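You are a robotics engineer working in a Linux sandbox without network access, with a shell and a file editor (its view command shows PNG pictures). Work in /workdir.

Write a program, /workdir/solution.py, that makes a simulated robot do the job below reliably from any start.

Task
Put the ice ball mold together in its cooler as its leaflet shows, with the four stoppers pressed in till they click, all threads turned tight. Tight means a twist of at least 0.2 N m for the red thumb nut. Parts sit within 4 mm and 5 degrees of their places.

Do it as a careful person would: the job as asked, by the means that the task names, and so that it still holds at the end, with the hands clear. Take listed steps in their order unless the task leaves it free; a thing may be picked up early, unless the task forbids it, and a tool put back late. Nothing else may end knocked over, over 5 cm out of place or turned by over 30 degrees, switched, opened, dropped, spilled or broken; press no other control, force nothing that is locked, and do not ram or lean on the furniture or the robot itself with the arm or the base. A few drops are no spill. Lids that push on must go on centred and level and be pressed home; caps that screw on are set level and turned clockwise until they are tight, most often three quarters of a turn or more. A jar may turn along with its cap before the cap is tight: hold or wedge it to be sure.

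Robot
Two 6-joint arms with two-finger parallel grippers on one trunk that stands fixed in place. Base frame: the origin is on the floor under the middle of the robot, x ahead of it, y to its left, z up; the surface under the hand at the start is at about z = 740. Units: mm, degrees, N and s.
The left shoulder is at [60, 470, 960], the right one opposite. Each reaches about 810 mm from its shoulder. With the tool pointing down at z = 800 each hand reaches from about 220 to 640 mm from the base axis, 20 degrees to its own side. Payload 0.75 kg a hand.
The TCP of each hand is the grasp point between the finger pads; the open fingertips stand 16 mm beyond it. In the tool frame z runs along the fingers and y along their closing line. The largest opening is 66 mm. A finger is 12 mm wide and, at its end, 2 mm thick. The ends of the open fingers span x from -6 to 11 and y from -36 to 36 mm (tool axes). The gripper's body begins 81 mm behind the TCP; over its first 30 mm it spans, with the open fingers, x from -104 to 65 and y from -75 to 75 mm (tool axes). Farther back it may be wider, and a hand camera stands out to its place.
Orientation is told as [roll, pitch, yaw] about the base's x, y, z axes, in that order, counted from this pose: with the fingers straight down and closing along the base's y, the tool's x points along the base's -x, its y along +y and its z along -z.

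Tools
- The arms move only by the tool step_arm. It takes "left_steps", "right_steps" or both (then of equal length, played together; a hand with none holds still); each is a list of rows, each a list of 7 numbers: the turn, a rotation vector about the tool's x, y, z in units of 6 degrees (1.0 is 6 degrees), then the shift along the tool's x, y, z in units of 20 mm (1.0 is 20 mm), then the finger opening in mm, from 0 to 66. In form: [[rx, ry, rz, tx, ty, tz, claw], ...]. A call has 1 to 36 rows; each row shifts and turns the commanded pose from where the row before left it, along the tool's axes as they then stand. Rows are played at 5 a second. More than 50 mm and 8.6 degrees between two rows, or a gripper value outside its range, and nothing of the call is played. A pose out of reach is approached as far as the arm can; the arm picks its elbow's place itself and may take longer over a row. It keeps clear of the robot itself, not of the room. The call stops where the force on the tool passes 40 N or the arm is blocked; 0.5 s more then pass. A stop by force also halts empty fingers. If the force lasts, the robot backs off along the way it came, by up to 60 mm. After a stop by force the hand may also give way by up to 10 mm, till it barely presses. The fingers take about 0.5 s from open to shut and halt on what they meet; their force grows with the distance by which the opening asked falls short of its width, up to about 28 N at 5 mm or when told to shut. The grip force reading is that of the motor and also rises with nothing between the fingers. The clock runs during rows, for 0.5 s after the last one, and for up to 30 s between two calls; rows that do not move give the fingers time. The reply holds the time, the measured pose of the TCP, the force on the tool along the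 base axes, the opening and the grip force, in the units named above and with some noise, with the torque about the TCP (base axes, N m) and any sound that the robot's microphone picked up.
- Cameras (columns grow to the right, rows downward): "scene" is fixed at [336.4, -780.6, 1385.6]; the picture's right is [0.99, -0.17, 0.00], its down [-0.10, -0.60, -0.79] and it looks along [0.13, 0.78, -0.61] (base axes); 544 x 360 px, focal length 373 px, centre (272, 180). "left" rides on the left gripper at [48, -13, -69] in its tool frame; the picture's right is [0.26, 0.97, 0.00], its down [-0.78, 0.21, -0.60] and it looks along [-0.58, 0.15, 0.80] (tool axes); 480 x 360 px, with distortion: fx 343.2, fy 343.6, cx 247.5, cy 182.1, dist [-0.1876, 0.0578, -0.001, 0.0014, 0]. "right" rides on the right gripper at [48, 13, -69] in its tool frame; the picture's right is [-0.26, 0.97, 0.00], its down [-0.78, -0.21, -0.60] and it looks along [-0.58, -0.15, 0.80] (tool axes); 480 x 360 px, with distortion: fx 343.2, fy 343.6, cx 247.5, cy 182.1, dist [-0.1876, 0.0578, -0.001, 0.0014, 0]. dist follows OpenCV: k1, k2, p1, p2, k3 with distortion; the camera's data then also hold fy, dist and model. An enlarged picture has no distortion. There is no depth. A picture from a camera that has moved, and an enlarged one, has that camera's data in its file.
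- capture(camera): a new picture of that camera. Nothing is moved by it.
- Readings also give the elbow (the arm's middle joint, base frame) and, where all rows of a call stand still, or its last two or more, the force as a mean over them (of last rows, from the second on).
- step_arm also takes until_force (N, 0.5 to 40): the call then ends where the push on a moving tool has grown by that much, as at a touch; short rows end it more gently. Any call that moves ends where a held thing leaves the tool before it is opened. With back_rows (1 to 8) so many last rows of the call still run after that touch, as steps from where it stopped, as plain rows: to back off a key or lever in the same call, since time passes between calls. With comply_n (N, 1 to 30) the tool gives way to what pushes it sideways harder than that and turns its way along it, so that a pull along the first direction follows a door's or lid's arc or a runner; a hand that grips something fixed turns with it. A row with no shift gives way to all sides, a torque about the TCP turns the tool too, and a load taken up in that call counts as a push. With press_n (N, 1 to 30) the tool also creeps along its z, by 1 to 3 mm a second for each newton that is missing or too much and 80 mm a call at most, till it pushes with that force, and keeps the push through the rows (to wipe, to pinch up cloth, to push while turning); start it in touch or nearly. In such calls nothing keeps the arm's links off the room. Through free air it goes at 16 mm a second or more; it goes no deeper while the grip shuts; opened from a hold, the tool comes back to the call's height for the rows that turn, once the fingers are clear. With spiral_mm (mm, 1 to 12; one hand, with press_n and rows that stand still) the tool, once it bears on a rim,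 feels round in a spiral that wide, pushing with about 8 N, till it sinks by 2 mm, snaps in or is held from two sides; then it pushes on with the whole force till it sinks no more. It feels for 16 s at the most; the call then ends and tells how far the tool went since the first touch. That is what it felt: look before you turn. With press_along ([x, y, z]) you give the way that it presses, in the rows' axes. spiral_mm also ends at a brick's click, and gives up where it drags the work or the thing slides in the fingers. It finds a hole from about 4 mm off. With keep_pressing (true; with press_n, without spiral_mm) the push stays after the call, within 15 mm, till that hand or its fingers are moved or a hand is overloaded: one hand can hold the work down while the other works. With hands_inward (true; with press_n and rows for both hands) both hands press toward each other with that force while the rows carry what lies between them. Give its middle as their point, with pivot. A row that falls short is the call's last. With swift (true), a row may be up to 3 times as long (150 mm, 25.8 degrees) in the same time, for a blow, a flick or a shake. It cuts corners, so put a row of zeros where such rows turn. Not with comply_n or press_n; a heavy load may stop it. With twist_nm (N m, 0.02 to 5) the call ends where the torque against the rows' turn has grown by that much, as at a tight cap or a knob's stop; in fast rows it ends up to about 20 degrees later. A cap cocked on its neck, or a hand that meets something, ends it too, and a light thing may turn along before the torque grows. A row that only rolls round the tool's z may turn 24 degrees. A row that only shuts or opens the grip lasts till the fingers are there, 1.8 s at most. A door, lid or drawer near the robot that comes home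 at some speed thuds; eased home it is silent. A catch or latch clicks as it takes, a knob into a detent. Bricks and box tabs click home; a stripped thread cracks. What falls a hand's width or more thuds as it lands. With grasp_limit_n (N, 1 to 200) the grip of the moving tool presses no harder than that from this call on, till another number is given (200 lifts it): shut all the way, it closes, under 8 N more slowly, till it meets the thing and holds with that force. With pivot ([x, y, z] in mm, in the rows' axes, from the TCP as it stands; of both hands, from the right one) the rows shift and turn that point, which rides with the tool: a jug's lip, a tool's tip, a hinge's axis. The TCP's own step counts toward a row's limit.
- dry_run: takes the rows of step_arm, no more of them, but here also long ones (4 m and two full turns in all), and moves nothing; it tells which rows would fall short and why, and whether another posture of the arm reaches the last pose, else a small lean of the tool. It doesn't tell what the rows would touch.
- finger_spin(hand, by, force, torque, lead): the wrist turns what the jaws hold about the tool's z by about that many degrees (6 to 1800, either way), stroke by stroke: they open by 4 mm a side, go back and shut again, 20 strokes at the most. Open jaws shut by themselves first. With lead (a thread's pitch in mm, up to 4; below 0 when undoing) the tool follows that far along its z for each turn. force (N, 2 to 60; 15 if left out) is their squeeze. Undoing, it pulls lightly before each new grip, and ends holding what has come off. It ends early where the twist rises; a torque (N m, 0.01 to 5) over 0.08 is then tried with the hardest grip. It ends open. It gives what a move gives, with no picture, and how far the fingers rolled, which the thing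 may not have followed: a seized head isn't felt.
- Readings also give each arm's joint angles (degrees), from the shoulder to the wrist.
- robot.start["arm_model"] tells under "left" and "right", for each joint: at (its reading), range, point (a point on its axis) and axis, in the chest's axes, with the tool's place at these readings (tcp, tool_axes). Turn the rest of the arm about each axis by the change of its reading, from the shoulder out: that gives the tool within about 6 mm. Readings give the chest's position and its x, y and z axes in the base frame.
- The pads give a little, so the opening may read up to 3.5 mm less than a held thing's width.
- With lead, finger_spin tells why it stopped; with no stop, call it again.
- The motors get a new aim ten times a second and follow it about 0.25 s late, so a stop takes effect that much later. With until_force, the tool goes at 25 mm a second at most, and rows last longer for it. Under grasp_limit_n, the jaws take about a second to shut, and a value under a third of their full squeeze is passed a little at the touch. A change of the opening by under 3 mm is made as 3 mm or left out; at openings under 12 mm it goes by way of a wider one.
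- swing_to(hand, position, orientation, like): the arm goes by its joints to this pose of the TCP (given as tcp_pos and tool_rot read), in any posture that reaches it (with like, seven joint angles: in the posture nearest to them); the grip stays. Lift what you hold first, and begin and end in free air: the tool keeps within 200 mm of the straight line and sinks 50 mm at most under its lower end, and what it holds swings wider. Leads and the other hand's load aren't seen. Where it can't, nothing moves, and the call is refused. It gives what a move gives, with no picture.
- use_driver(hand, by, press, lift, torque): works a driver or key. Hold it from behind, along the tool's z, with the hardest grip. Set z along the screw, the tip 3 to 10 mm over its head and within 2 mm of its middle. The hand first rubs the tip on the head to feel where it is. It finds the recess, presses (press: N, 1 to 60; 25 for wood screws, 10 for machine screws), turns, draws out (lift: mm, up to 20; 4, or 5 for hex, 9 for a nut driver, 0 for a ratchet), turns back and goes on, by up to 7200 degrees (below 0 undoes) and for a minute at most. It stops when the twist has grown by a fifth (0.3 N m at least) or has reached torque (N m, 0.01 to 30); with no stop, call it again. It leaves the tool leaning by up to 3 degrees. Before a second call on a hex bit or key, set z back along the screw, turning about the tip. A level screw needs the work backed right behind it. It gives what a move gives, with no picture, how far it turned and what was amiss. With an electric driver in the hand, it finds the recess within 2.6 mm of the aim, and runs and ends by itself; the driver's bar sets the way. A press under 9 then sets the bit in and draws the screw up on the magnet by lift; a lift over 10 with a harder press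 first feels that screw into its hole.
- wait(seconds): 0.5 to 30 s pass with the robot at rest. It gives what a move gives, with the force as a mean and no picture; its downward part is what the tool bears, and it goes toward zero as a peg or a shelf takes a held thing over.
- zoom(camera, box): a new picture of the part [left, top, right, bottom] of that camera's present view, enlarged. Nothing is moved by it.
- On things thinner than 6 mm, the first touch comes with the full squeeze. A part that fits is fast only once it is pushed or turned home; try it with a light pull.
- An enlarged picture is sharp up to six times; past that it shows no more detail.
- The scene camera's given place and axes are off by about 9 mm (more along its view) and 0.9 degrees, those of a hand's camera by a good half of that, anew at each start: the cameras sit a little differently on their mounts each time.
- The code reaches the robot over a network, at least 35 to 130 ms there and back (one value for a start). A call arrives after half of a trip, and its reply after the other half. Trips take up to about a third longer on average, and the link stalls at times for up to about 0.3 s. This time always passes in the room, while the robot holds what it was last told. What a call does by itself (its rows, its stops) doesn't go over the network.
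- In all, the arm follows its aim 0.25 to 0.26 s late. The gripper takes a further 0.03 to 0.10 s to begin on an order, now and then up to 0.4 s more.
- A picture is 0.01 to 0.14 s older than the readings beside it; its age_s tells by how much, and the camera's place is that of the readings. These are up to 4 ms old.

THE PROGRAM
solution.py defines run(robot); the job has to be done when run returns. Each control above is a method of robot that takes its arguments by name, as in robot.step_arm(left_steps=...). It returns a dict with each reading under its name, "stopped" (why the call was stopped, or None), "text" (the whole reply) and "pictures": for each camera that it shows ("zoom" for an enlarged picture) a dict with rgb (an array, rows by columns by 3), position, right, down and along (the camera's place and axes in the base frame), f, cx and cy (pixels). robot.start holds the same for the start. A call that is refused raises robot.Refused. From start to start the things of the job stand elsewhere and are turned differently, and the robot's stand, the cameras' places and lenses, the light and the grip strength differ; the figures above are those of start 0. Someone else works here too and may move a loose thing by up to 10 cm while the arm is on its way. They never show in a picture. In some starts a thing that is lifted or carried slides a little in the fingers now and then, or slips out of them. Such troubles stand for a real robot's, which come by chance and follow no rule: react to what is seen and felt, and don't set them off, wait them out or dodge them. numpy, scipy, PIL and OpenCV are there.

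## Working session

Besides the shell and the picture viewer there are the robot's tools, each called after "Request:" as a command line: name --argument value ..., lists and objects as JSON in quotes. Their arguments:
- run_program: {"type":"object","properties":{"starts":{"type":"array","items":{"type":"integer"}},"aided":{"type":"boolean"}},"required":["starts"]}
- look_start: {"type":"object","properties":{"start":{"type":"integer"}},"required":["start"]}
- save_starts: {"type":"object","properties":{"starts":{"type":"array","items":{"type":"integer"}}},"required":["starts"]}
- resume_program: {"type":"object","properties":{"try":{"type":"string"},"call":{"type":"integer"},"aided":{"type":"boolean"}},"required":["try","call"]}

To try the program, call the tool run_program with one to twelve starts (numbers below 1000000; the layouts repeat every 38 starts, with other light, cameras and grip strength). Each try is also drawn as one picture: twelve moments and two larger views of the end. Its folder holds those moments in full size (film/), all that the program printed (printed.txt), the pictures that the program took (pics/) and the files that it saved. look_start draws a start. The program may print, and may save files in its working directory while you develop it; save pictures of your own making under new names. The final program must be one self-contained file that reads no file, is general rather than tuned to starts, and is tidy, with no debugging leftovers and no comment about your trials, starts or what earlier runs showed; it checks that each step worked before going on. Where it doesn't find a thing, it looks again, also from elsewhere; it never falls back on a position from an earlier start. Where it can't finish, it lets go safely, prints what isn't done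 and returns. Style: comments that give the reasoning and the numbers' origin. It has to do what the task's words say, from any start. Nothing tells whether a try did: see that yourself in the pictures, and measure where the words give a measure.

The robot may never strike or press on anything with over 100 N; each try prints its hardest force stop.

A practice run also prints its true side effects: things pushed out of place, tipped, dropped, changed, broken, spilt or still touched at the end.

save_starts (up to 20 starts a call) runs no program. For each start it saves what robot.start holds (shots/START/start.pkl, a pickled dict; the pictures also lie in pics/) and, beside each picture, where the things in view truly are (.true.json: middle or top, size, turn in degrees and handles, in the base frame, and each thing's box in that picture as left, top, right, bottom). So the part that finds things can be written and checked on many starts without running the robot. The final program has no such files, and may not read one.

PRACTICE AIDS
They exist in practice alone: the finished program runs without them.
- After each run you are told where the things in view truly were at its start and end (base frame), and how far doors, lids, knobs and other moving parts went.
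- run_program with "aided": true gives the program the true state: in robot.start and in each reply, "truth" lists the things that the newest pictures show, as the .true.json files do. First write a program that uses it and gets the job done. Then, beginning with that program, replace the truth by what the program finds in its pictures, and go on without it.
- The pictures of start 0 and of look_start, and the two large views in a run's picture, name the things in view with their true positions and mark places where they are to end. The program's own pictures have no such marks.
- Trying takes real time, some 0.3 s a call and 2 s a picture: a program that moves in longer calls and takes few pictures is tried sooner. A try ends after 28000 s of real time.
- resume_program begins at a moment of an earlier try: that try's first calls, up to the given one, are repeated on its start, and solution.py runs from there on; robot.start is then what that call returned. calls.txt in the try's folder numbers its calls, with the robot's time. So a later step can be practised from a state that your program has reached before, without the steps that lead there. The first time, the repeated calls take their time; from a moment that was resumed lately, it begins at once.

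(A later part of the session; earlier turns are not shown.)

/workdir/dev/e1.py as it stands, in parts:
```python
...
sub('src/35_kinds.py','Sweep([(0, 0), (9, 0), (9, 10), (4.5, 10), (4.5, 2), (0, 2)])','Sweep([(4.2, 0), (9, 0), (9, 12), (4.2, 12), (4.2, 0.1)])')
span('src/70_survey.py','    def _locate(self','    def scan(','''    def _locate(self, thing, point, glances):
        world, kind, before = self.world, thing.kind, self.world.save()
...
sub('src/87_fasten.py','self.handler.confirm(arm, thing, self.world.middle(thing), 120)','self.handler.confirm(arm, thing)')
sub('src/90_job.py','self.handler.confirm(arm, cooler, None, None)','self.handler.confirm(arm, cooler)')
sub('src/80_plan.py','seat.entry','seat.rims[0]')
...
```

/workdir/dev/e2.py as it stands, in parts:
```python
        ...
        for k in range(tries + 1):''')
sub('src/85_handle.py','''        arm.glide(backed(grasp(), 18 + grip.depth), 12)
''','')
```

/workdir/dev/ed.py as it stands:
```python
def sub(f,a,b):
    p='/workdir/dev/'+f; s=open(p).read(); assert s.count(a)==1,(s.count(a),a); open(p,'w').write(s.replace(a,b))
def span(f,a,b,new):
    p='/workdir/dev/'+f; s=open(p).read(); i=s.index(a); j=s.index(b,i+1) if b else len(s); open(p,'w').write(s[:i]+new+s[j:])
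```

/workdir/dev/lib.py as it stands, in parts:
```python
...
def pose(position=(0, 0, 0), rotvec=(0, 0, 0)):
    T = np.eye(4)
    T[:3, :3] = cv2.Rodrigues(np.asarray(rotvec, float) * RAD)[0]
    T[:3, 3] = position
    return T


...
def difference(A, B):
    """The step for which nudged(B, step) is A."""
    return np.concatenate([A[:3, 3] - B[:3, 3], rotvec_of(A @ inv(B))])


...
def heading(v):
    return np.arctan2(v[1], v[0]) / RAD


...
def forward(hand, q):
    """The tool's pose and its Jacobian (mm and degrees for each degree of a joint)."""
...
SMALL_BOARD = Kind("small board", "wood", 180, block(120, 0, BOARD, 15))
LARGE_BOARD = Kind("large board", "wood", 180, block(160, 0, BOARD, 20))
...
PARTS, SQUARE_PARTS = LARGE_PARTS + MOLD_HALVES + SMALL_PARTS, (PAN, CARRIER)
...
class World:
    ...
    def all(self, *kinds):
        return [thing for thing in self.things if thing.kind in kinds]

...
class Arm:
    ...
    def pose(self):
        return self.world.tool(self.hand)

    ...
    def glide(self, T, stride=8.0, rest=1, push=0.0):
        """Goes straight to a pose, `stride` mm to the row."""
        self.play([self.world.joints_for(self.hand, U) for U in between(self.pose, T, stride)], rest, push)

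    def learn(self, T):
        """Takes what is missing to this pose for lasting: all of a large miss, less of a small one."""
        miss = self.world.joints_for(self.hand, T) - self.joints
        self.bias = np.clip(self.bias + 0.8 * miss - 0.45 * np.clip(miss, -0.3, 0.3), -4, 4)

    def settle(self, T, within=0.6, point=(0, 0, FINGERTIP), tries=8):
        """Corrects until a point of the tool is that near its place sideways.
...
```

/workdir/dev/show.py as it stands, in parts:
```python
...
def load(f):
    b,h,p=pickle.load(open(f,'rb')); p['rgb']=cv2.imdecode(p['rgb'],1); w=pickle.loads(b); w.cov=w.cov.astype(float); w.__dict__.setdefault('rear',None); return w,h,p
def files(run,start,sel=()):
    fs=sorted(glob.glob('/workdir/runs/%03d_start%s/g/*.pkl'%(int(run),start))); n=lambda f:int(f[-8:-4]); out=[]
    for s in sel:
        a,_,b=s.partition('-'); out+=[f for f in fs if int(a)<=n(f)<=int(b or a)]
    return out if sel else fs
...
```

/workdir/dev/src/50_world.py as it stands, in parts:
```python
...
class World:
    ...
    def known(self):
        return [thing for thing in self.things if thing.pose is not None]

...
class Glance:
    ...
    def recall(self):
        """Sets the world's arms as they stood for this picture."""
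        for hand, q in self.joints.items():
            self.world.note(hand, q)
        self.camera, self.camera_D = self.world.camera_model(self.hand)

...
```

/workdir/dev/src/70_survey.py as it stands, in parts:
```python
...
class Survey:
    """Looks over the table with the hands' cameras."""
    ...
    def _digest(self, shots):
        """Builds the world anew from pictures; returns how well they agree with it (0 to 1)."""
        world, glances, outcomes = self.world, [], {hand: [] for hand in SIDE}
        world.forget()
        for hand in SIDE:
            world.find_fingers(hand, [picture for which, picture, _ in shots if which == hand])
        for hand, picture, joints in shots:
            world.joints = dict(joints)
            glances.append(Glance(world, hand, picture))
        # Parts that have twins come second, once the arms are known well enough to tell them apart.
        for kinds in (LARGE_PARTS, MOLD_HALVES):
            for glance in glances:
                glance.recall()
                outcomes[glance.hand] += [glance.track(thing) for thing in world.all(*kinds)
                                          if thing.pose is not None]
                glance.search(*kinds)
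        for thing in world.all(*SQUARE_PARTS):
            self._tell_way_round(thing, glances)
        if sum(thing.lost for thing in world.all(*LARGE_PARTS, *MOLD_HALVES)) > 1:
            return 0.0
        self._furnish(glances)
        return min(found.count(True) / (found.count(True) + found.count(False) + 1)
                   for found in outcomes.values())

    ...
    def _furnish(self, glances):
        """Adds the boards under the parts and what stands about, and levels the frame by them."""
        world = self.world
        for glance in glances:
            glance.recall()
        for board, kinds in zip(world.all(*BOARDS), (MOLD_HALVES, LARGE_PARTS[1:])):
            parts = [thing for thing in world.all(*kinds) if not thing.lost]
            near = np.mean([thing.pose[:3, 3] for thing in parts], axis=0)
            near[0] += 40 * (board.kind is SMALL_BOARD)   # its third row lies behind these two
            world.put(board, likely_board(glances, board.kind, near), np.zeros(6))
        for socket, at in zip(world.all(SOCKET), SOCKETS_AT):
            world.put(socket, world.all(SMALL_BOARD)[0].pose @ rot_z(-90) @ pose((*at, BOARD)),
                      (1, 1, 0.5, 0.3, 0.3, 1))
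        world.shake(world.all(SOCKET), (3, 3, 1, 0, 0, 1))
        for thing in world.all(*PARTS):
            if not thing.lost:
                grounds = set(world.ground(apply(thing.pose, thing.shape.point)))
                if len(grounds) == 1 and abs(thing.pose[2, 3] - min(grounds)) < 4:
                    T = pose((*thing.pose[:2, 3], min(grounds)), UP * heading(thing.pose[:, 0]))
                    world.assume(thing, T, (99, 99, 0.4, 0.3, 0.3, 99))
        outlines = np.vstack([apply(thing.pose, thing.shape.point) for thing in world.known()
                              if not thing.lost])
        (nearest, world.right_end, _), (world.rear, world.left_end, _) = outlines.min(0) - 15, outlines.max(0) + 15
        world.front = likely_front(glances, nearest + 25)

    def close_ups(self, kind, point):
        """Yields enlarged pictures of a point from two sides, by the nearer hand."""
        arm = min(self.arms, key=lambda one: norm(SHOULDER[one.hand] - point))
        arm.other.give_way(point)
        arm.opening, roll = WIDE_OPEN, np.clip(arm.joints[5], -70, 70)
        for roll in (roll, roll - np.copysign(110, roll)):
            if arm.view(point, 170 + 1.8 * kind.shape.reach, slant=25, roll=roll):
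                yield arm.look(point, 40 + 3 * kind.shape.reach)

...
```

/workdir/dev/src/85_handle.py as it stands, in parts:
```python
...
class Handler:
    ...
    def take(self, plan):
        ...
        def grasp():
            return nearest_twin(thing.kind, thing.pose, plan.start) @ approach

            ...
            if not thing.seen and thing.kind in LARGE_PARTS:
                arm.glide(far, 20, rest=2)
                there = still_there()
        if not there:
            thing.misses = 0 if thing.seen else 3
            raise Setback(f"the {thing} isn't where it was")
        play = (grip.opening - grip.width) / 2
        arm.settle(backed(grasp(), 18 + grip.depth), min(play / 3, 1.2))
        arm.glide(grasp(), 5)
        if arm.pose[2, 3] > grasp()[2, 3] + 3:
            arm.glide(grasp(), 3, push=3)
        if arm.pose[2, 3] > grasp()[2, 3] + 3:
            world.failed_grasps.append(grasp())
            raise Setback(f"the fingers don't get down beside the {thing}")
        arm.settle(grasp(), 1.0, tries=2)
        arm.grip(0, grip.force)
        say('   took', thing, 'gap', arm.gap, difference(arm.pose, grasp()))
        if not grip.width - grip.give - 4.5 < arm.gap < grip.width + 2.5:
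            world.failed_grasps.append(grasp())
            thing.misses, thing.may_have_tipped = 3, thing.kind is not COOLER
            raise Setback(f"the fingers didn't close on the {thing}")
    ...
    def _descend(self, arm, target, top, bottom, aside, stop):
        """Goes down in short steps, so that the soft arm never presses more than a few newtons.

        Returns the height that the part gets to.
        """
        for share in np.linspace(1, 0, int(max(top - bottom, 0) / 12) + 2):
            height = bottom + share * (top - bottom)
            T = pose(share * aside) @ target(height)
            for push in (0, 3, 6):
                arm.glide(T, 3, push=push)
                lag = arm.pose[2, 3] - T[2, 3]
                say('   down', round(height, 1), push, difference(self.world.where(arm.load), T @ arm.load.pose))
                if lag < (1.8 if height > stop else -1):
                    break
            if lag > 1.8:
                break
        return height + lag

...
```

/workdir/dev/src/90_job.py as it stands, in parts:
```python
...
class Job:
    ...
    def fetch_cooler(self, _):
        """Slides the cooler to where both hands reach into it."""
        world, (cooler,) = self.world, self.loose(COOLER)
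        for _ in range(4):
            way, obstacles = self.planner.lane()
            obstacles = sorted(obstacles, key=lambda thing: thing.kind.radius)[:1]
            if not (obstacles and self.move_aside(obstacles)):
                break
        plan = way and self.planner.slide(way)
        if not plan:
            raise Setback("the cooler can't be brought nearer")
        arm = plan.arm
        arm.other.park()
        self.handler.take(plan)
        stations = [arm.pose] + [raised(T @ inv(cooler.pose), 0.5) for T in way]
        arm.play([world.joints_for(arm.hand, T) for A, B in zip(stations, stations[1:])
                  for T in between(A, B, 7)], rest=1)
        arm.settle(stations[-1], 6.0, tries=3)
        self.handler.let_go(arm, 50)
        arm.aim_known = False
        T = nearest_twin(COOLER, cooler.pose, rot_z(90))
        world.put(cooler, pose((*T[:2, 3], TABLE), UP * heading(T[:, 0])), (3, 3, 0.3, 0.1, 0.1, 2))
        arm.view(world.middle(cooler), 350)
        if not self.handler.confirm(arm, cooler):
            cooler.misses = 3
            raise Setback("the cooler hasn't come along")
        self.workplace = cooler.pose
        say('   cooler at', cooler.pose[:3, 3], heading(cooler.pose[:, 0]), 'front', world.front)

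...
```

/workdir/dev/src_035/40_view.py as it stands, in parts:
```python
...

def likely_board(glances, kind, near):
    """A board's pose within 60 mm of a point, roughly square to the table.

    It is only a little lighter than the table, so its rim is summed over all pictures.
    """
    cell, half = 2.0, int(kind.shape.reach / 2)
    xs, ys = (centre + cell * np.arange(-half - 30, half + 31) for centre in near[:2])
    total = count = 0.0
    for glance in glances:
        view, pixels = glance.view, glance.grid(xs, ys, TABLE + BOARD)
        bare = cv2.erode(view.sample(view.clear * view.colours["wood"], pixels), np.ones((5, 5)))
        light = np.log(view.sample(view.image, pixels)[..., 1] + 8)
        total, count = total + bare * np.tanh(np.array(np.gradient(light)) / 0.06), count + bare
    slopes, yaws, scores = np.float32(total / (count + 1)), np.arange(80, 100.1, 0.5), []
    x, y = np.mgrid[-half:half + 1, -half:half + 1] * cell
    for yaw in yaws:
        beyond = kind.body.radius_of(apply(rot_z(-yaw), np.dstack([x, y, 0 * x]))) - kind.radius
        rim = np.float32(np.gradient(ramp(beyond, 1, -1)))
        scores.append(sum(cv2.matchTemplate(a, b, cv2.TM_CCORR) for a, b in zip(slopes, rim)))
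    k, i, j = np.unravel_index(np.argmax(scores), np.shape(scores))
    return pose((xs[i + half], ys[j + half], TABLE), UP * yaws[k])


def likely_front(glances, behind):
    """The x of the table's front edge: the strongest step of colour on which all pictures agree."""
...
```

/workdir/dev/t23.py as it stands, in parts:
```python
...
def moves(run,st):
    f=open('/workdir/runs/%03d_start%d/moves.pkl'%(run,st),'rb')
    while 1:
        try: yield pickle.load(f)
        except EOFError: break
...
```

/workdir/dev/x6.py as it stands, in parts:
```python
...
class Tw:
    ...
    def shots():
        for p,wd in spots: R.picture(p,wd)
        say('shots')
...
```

View /workdir/dev/v/a.png

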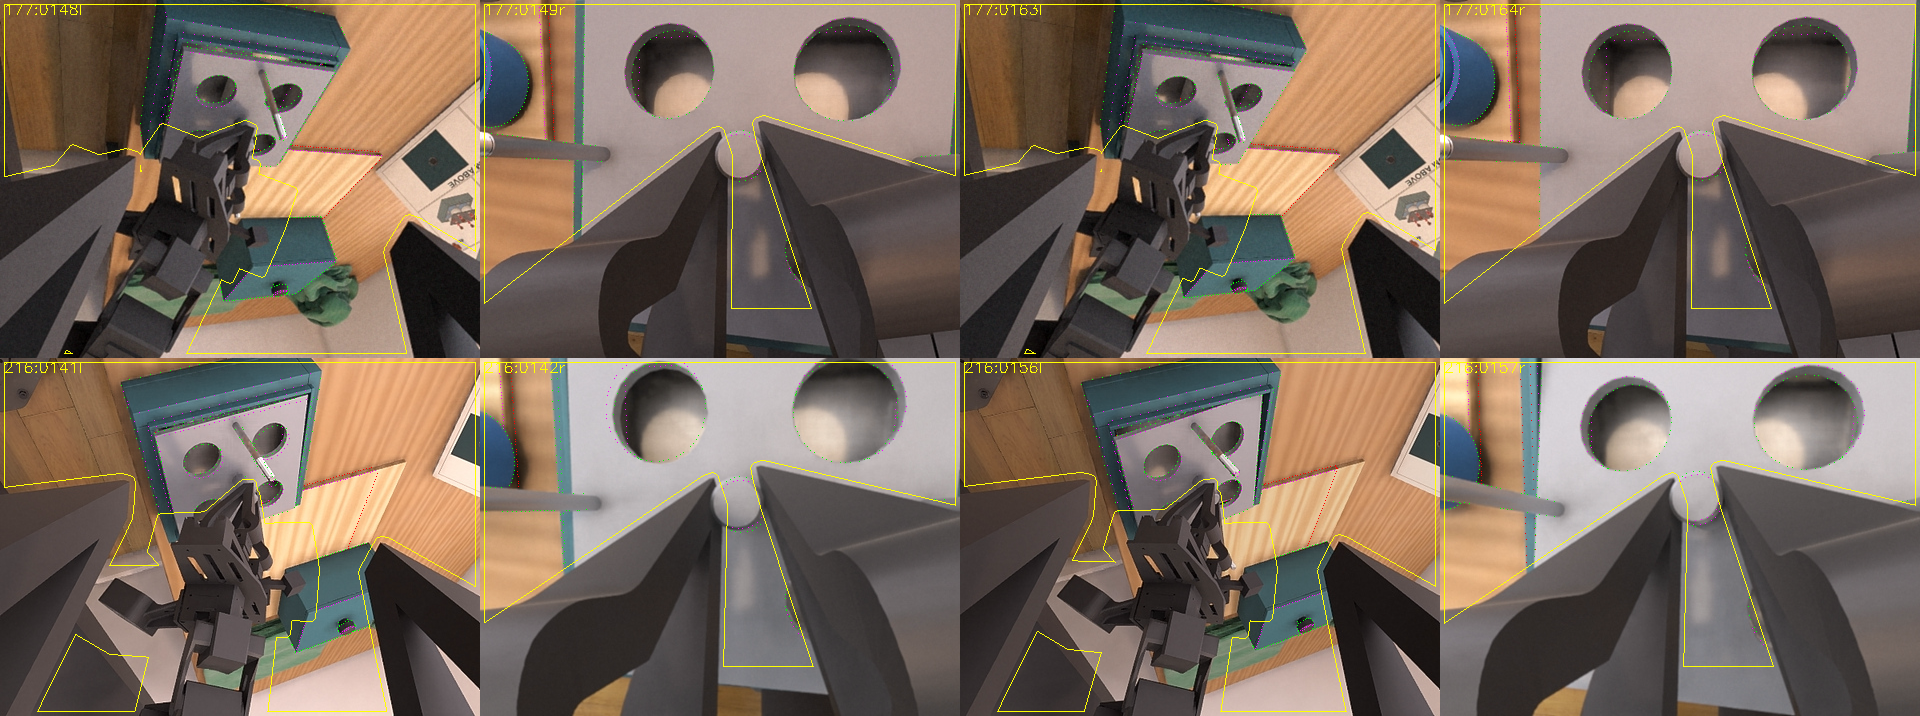

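```bash
cd /workdir/dev && export OMP_NUM_THREADS=1; sed -n 77,82p ../runs/036_start192/calls.txt | cut -c1-260; python - <<'E'
from show import *
f=open('/workdir/runs/036_start192/moves.pkl','rb')
while 1:
    m=pickle.load(f)
    if m['n']>82: break
    if m['n']>=75: print(m['n'],len(m['path']),m['rest'],'aim-q',m['aim']-m['q'],'bias',m['bias'],m['known'])
# all cooler slides
for d in sorted(glob.glob('/workdir/runs/03[56]_start*')):
    f=open(d+'/moves.pkl','rb'); o=[]
    while 1:
        try: m=pickle.load(f)
        except EOFError: break
        if m['load']=='cooler': o.append('%d:%.0fmm %.0fN'%(m['n'],norm(difference(forward(m['hand'],m['q'])[0],forward(m['hand'],m['path'][-1])[0])[:3]),norm(m['F'])))
    job,k=pickle.load(open(sorted(glob.glob(d+'/ck/*'))[2],'rb')); w=job.world; L=w.all(LARGE_BOARD)[0].pose; S=w.all(SMALL_BOARD)[0].pose
    print(d[-3:],' '.join(o),'| front %.0f edge %+.0f'%(w.front,w.all(COOLER)[0].pose[0,3]-85-w.front),'L',(L[:2,3]-(w.front,0)).round(),round(heading(L[:,0])),'S',(S[:2,3]-(w.front,0)).round())
E
```

```text
77 188.6 s step_arm
78 189.5 s step_arm
79 190.5 s step_arm
80 191.4 s step_arm
81 192.8 s step_arm
82 194.3 s step_arm
75 6 1 aim-q [-0.03 -0.21 -0.3  -0.04 -0.36 -0.16] bias [-0.    0.04 -0.02 -0.01 -0.21 -0.02] True
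77 20 1 aim-q [-1.49 -2.14 -0.24 -0.36 -0.06 -0.21] bias [-0.    0.04 -0.02 -0.01 -0.21 -0.02] True
78 2 0 aim-q [-2.37 -0.95 -1.12 -0.63  0.27  0.02] bias [-0.88  0.05 -0.1  -0.16 -0.12 -0.01] False
79 2 0 aim-q [-3.24 -0.78 -1.25 -0.79  0.36  0.03] bias [-1.76  0.08 -0.2  -0.32 -0.02 -0.  ] False
80 2 0 aim-q [-0.89 -0.72 -1.27 -0.25  0.26  0.43] bias [-2.64  0.11 -0.3  -0.48  0.07  0.  ] False
82 4 1 aim-q [-0.04 -1.76 -1.72 -0.1   0.89 -0.05] bias [-0.    0.04 -0.02 -0.01 -0.21 -0.02] False
155 91:10mm 15N 92:10mm 10N 93:5mm 8N | front 288 edge -5 L [ 161. -369.] 90 S [215. 187.]
156 77:14mm 13N 78:2mm 14N | front 342 edge +6 L [ 215. -276.] 90 S [198. 275.]
159 76:8mm 17N 77:3mm 6N | front 244 edge +13 L [ 223. -269.] 90 S [201. 287.]
164 77:9mm 15N 78:7mm 14N | front 296 edge +10 L [ 198. -219.] 91 S [207. 333.]
165 77:12mm 14N 78:12mm 11N 79:8mm 8N | front 339 edge -16 L [ 222. -219.] 91 S [214. 341.]
167 111:13mm 17N 112:1mm 4N | front 298 edge +2 L [ 210. -380.] 90 S [214. 187.]
171 74:13mm 18N 75:12mm 9N 76:6mm 5N | front 242 edge +3 L [ 226. -266.] 91 S [210. 290.]
173 76:12mm 15N 77:5mm 15N | front 246 edge +13 L [ 194. -306.] 92 S [211. 245.]
175 77:10mm 19N 78:7mm 4N | front 303 edge +9 L [ 213. -279.] 90 S [214. 287.]
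177 78:9mm 14N 79:2mm 6N | front 297 edge +4 L [ 220. -173.] 90 S [206. 387.]
178 77:8mm 15N 78:8mm 5N | front 288 edge +10 L [ 164. -173.] 90 S [215. 392.]
188 77:12mm 18N 78:6mm 20N | front 292 edge +12 L [ 216. -325.] 90 S [212. 240.]
177 78:7mm 17N 79:4mm 8N | front 296 edge +8 L [ 222. -174.] 90 S [209. 386.]
190 77:11mm 18N 78:4mm 7N | front 240 edge +15 L [ 214. -255.] 90 S [191. 295.]
192 77:13mm 23N 78:13mm 7N 79:13mm 8N 80:20mm 15N 94:4mm 22N | front 345 edge -20 L [ 210. -278.] 90 S [216. 288.]
194 76:11mm 18N 77:5mm 13N | front 344 edge +6 L [ 213. -276.] 90 S [197. 275.]
195 77:8mm 15N 78:3mm 11N | front 244 edge +16 L [ 207. -206.] 93 S [194. 337.]
196 76:11mm 17N 77:4mm 16N | front 297 edge +7 L [ 223. -202.] 89 S [212. 342.]
199 128:11mm 15N 129:4mm 11N | front 291 edge +16 L [ 213. -274.] 90 S [214. 291.]
202 77:9mm 14N 78:9mm 9N 79:5mm 4N | front 297 edge -2 L [ 197. -218.] 91 S [206. 334.]
203 80:11mm 17N 81:9mm 10N 82:3mm 14N | front 339 edge -5 L [ 222. -218.] 91 S [214. 342.]
208 78:7mm 12N 79:2mm 10N | front 250 edge +4 L [ 194. -157.] 90 S [212. 393.]
214 76:7mm 14N 77:7mm 6N | front 296 edge -9 L [ 162. -161.] 89 S [218. 388.]
216 77:7mm 16N 78:6mm 14N | front 290 edge +8 L [ 163. -173.] 90 S [211. 392.]
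```

```bash
cd /workdir/dev && export OMP_NUM_THREADS=1 OPENBLAS_NUM_THREADS=1; cat > e3.py <<'E'
from ed import *
sub('src/90_job.py','''        arm.settle(stations[-1], 6.0, tries=3)
''','''        # Under the drag the soft arm stops about 10 mm short.
        arm.learn(stations[-1])
        arm.glide(stations[-1])
''')
sub('src/40_view.py','def likely_board(glances, kind, near):','def likely_board(glances, kind, near, front):')
sub('src/40_view.py','''    It is only a little lighter than the table, so its rim is summed over all pictures.
''','''    It is only a little lighter than the table, so its rim is summed over all pictures. The
    table's own front edge, which would outshine that rim, is left out.
''')
sub('src/40_view.py','''    slopes, yaws, scores = np.float32''','''    total[:, xs < front + 15] = 0
    slopes, yaws, scores = np.float32''')
sub('src/70_survey.py','''            glance.recall()
        for board, kinds in''','''            glance.recall()
        world.front = likely_front(glances, min(thing.pose[0, 3] - thing.kind.radius
                                                for thing in world.known() if not thing.lost) - 15)
        for board, kinds in''')
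sub('src/70_survey.py','likely_board(glances, board.kind, near)','likely_board(glances, board.kind, near, world.front)')
span('src/70_survey.py','        (nearest, world.right_end, _)','    def close_ups','''        world.right_end = outlines[:, 1].min() - 15
        world.rear, world.left_end, _ = outlines.max(axis=0) + 15

''')
sub('src/85_handle.py','''        arm.glide(grasp(), 5)
        if arm.pose[2, 3] > grasp()[2, 3] + 3:
            arm.glide(grasp(), 3, push=3)
        if arm.pose[2, 3] > grasp()[2, 3] + 3:
''','''        for push in (0, 3, 6):
            arm.glide(grasp(), 5, push=push)
            if arm.pose[2, 3] < grasp()[2, 3] + 3:
                break
        else:
''')
E
python e3.py; sh build.sh xc.py; cat > t30.py <<'E'
# replays first looks
from show import *
for a in sys.argv[1:]:
    r,s=a.split(':'); shots=[]
    for f in files(r,s,['0-60']):
        w,h,p=load(f)
        if w.rear is not None: break
        shots.append((h,p,dict(w.joints))); w0=w
    q=Survey(w0,None)._digest(shots); w=w0; L=w.all(LARGE_BOARD)[0].pose; S=w.all(SMALL_BOARD)[0].pose
    print(s,'%.2f front %.0f'%(q,w.front),'L',(L[:2,3]-(w.front,0)).round(),round(heading(L[:,0])),'S',(S[:2,3]-(w.front,0)).round(),'near %.0f'%(min(t.pose[0,3]-t.kind.radius for t in w.all(*PARTS) if not t.lost)-w.front),flush=True)
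E
(python t30.py 35:155 35:178 36:214 36:216 35:156 35:159 35:164 35:165 35:167 35:171 35:173 35:175 > /tmp/d1.txt & python t30.py 35:188 36:177 36:190 36:192 36:194 36:195 36:196 36:199 36:202 36:203 36:208 34:114 34:117 > /tmp/d2.txt; wait); cat /tmp/d1.txt /tmp/d2.txt
```

```text
155 0.96 front 290 L [ 222. -370.] 90 S [213. 187.] near 33
178 0.92 front 290 L [ 212. -173.] 90 S [214. 392.] near 50
214 0.92 front 296 L [ 217. -165.] 88 S [218. 388.] near 61
216 0.92 front 290 L [ 213. -174.] 90 S [214. 391.] near 50
156 0.91 front 342 L [ 215. -277.] 90 S [199. 274.] near 62
159 0.91 front 244 L [ 224. -269.] 90 S [202. 287.] near 69
164 0.93 front 297 L [ 197. -218.] 91 S [205. 333.] near 42
165 0.97 front 340 L [ 221. -219.] 91 S [213. 341.] near 48
167 0.97 front 296 L [ 213. -380.] 90 S [217. 187.] near 15
171 0.95 front 240 L [ 227. -266.] 91 S [211. 290.] near 31
173 0.96 front 246 L [ 193. -306.] 92 S [211. 245.] near 36
175 0.97 front 303 L [ 213. -278.] 90 S [213. 287.] near 59
188 0.97 front 292 L [ 216. -326.] 90 S [213. 240.] near 22
177 0.96 front 296 L [ 221. -174.] 90 S [207. 387.] near 27
190 0.95 front 242 L [ 213. -256.] 90 S [190. 294.] near 59
192 0.92 front 345 L [ 210. -278.] 90 S [216. 288.] near 52
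194 0.97 front 345 L [ 213. -276.] 90 S [196. 275.] near 59
195 0.96 front 244 L [ 207. -206.] 93 S [194. 338.] near 44
196 0.96 front 296 L [ 224. -203.] 89 S [213. 342.] near 51
199 0.96 front 291 L [ 213. -274.] 90 S [214. 291.] near 21
202 0.89 front 297 L [ 197. -218.] 91 S [205. 334.] near 42
203 0.93 front 339 L [ 222. -218.] 91 S [214. 342.] near 48
208 0.85 front 250 L [ 193. -157.] 90 S [212. 394.] near 38
114 0.96 front 240 L [ 214. -255.] 90 S [191. 294.] near 60
117 0.97 front 290 L [ 223. -371.] 89 S [214. 187.] near 35
```

```bash
cd /workdir/dev; ls; wc -l src/*.py; cat build.sh; cat xc.py; cat dbg.py; cat shim.py; cat ../solution.py
```

```text
D.json
__pycache__
ba0.pkl
ba1.pkl
ba34.pkl
ba8.pkl
base0.py
build.sh
cams0.pkl
cams1.pkl
cams34.pkl
cams8.pkl
d0.txt
d1.txt
dbg.py
dims.py
dry.py
e1.py
e2.py
e3.py
e4.py
e5.py
e6.py
e7.py
e8.py
e9.py
ed.py
exp_common.py
fing.pkl
fit0.py
kin.pkl
lay.py
lg
lib.py
lib0.py
lib1.py
mock.py
mos.pkl
multi.py
resume.txt
shim.py
show.py
src
src_033
src_035
st.py
t.py
t10.py
t11.py
t12.py
t13.py
t14.py
t15.py
t16.py
t17.py
t18.py
t19.py
t2.py
t20.py
t21.py
t22.py
t23.py
t24.py
t25.py
t26.py
t27.py
t28.py
t29.py
t3.py
t30.py
t4.py
t5.py
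t6.py
t7.py
t8.py
t9.py
util.py
v
x1.py
x2.py
x3.py
x4.py
x5.py
x6.py
x7.py
x8.py
xc.py
xs.py
    11 src/00_head.py
    94 src/10_geom.py
    62 src/20_kin.py
   133 src/30_shape.py
   141 src/35_kinds.py
   334 src/40_view.py
   475 src/50_world.py
   310 src/60_arm.py
   201 src/70_survey.py
   274 src/80_plan.py
   224 src/85_handle.py
   135 src/87_fasten.py
   226 src/90_job.py
  2620 total
# usage: build.sh [experiment.py]; dev solution.py is a stub that imports dev/lib.py
cd /workdir/dev; cat src/*.py dbg.py shim.py $1 > lib.py
printf 'import sys\nsys.path.insert(0,"/workdir/dev")\nfrom lib import run\n' > ../solution.py
class Stop(Exception): pass
def checkpoint(job,k,name=''):
    os.makedirs('ck',exist_ok=True); pickle.dump((job,k),open('ck/%04d.pkl'%REC.n,'wb')); say('== checkpoint',REC.n,k,name)
def revive(f):
    job,k=pickle.load(open(f,'rb'))
    for a in job.arms: a.robot=REC
    if job.seats:
        new=leaflet(job.seats[0].thing)
        for a,b in zip(new,job.seats): a.thing=b.thing
        job.seats=new
    job.team()
    return job,k
def run(robot):
    global REC
    REC=Rec(robot); k=0; t0=time.time()
    if robot.start['t']>1:
        f=open('/workdir/dev/resume.txt').read().strip(); job,k=revive(f); REC.n=int(f[-8:-4])
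    else: job=Job(REC)
    try:
        for i,(name,action,subject) in enumerate(job.steps()):
            if i>=k:
                checkpoint(job,i,name)
                if i>=LAST: raise Stop()
                job.attempt(action,subject); after(job,i)
        print('DONE')
        for a in job.arms: a.park()
    except (Stop,Setback) as e: print(repr(e),name)
    except Exception: say(traceback.format_exc()); print('CRASH',name)
    say('cpu',time.process_time(),'real',time.time()-t0); dump(job.world)
def after(job,i): pass
LAST=99
import pickle, time, sys, os
np.set_printoptions(precision=2, suppress=True, linewidth=200)
def overlay(g,rgb,k=1):
    im=cv2.resize(np.ascontiguousarray(rgb),None,fx=k,fy=k,interpolation=cv2.INTER_CUBIC); w=g.world; back=inv(g.camera); K=[(t,back@w.where(t)) for t in w.known() if g.in_frame(t)]
    for t,T in K:
        s=Sighting.__new__(Sighting); s.view,s.shape,s.pose=g.view,t.shape,T; s.others=[(o.shape,inv(U)) for o,U in K if o is not t and o.kind not in BOARDS and norm(U[:3,3]-T[:3,3])<t.shape.reach+o.shape.reach+60]
        s._choose_edges(); U=g.view.project(apply(T,t.shape.point[s.index]))
        for u,o in zip(U,s.outline): cv2.circle(im,tuple(np.round((u+0.5)*k-0.5).astype(int).tolist()),0 if k<2 else 1,((0,255,0) if t.seen else (255,0,0)) if o else (255,0,255),-1)
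    cs,_=cv2.findContours(cv2.resize(g.view.clear,None,fx=k,fy=k),cv2.RETR_LIST,cv2.CHAIN_APPROX_SIMPLE); cv2.drawContours(im,cs,-1,(255,255,0),1)
    return im
def _kind(name): return next(k for k in globals().values() if isinstance(k,Kind) and k.name==name)
def _shape(name): return _kind(name).shape
Kind.__reduce__=lambda s:(_kind,(s.name,))
def _sq(name,q): return _shape(name) if q==1 else Shape(*_shape(name).sweeps,squash=q)
Shape.__reduce__=lambda s:(_sq,(next(k.name for k in globals().values() if isinstance(k,Kind) and k.body is s.sweeps[0]),s.scale[1]))
def flute(g,t,Ns=(24,)):
    T=g.world.where(t); T=pose(T[:3,3]); a=np.arange(0,360,1.)*RAD; out=np.c_[np.cos(a),np.sin(a),0*a]; eye=apply(inv(T),g.camera[:3,3]); v=0
    for z in (8,10,12):
        px=g.view.project(apply(inv(g.camera)@T,12.7*out+UP*z)); v=v+np.log(g.view.sample(g.view.image,px)[:,0]+8)
    wt=np.clip(out@unit(eye*(1,1,0))-.6,0,1); v=v-np.convolve(np.r_[v[-7:],v,v[:7]],np.ones(15)/15,'valid')
    c=[np.sum(wt*v*np.exp(1j*N*a))/wt.sum() for N in Ns]
    return [(round(abs(x),3),round(np.angle(x)/RAD/N,1)) for x,N in zip(c,Ns)]
def tipdepth(g,t):
    """height of the rod's far top edge over the bore's near rim, in the vertical plane through the axis"""
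    T=pose(g.world.where(t)[:3,3]); eye=apply(inv(T),g.camera[:3,3])-UP*15; side=unit(np.cross(UP,eye)); xs=np.linspace(-.6,.6,7); zs=np.arange(5,26,.01)
    im=View.sample(g.view.image,g.view.project(apply(inv(g.camera)@T,xs[None,:,None]*side+zs[:,None,None]*UP)),cv2.INTER_CUBIC).mean(1); k=eye[2]/norm(eye[:2])
    G=np.gradient(cv2.GaussianBlur(im[:,1:2],(1,0),0,sigmaY=8)[:,0])
    def edge(z,s):
        m=abs(zs-z)<1.1; v=np.clip(s*G[m]-.5*(s*G[m]).max(),0,None); return (v*zs[m]).sum()/v.sum()
    return edge(15.6+2.05*k,-1)-2.05*k-(edge(15-4.1*k,1)+4.1*k)

# ---- dev shim
import json, traceback, glob, re
START=int((re.findall(r'start(\d+)',os.getcwd())+['1'])[0])
cv2.setNumThreads(1)
class Rec:
    def __init__(s,robot): s.r=robot; s.start=robot.start; s.Refused=robot.Refused; s.n=0; s.log=[]; s.t=0; s.truth=robot.start.get('truth')
    def __getattr__(s,name):
        if name.startswith('__'): raise AttributeError(name)
        def f(**kw):
            s.n+=1; r=getattr(s.r,name)(**kw); s.t=r.get('t',s.t); s.last=r; s.truth=r.get('truth') or s.truth
            s.log.append((name,kw,{k:v for k,v in r.items() if k!='pictures'}))
            extra={k:v for k,v in r.items() if not k.startswith(('left','right','chest')) and k not in('t','text','pictures','truth','stops so far') and not k.startswith('stopped ') and v is not None and (not hasattr(v,'__len__') or len(v))}
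            if extra and name!='zoom': say('  [%s]'%name,extra)
            return r
        return f
REC=None; LOG=None
def say(*a):
    global LOG
    if REC is None: return print(*a) if 'v=1' in sys.argv else None
    LOG=LOG or open('log.txt','w'); print('%4d %4.0f'%(REC.n,REC.t),*a,file=LOG,flush=True)
_pic0=Arm.picture; _sight0=Glance.sight
def _sg(self,t,within=np.inf):
    f=_sight0(self,t,within); s=f[0]
    if within==np.inf and s.share>.3 and (s.support<.5 or s.fill<.3 or s.surprise>25): say('    miss %s share %.2f sup %.2f fill %.2f sur %.0f'%(t,s.share,s.support,s.fill,s.surprise))
    return f
Glance.sight=_sg
def _picture(self,*a,**k):
    p=_pic0(self,*a,**k); os.makedirs('g',exist_ok=True); w=self.world; c=w.cov; w.cov=c.astype(np.float32); before=pickle.dumps(w); w.cov=c
    pickle.dump((before,self.hand,{k:(cv2.imencode('.jpg',v,[cv2.IMWRITE_JPEG_QUALITY,97,cv2.IMWRITE_JPEG_SAMPLING_FACTOR,cv2.IMWRITE_JPEG_SAMPLING_FACTOR_444])[1] if k=='rgb' else v) for k,v in p.items()}),open('g/%04d.pkl'%REC.n,'wb'))
    return p
Arm.picture=_picture
Arm.__getstate__=lambda s:{k:v for k,v in s.__dict__.items() if k!='robot'}
def dump(w):
    for t in w.known(): T=w.where(t); say('   ',t,T[:3,3],round(heading(T[:,0]),1),round(lean_of(T),1))

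_play0=Arm.play
def _play(self,path,rest=0,push=0.,**o):
    q0=self.joints.copy(); known=self.aim_known; b=self.bias.copy(); _play0(self,path,rest,push,**o)
    if path and REC: pickle.dump(dict(n=REC.n,hand=self.hand,q0=q0,path=np.array(path),aim=inverse(self.hand,self.aim),q=self.joints.copy(),push=push,rest=rest,known=known,bias=b,load=self.load and self.load.kind.name,F=self.reply[self.hand+'_ft_force']),open('moves.pkl','ab'))
Arm.play=_play
import sys
sys.path.insert(0,"/workdir/dev")
from lib import run
```

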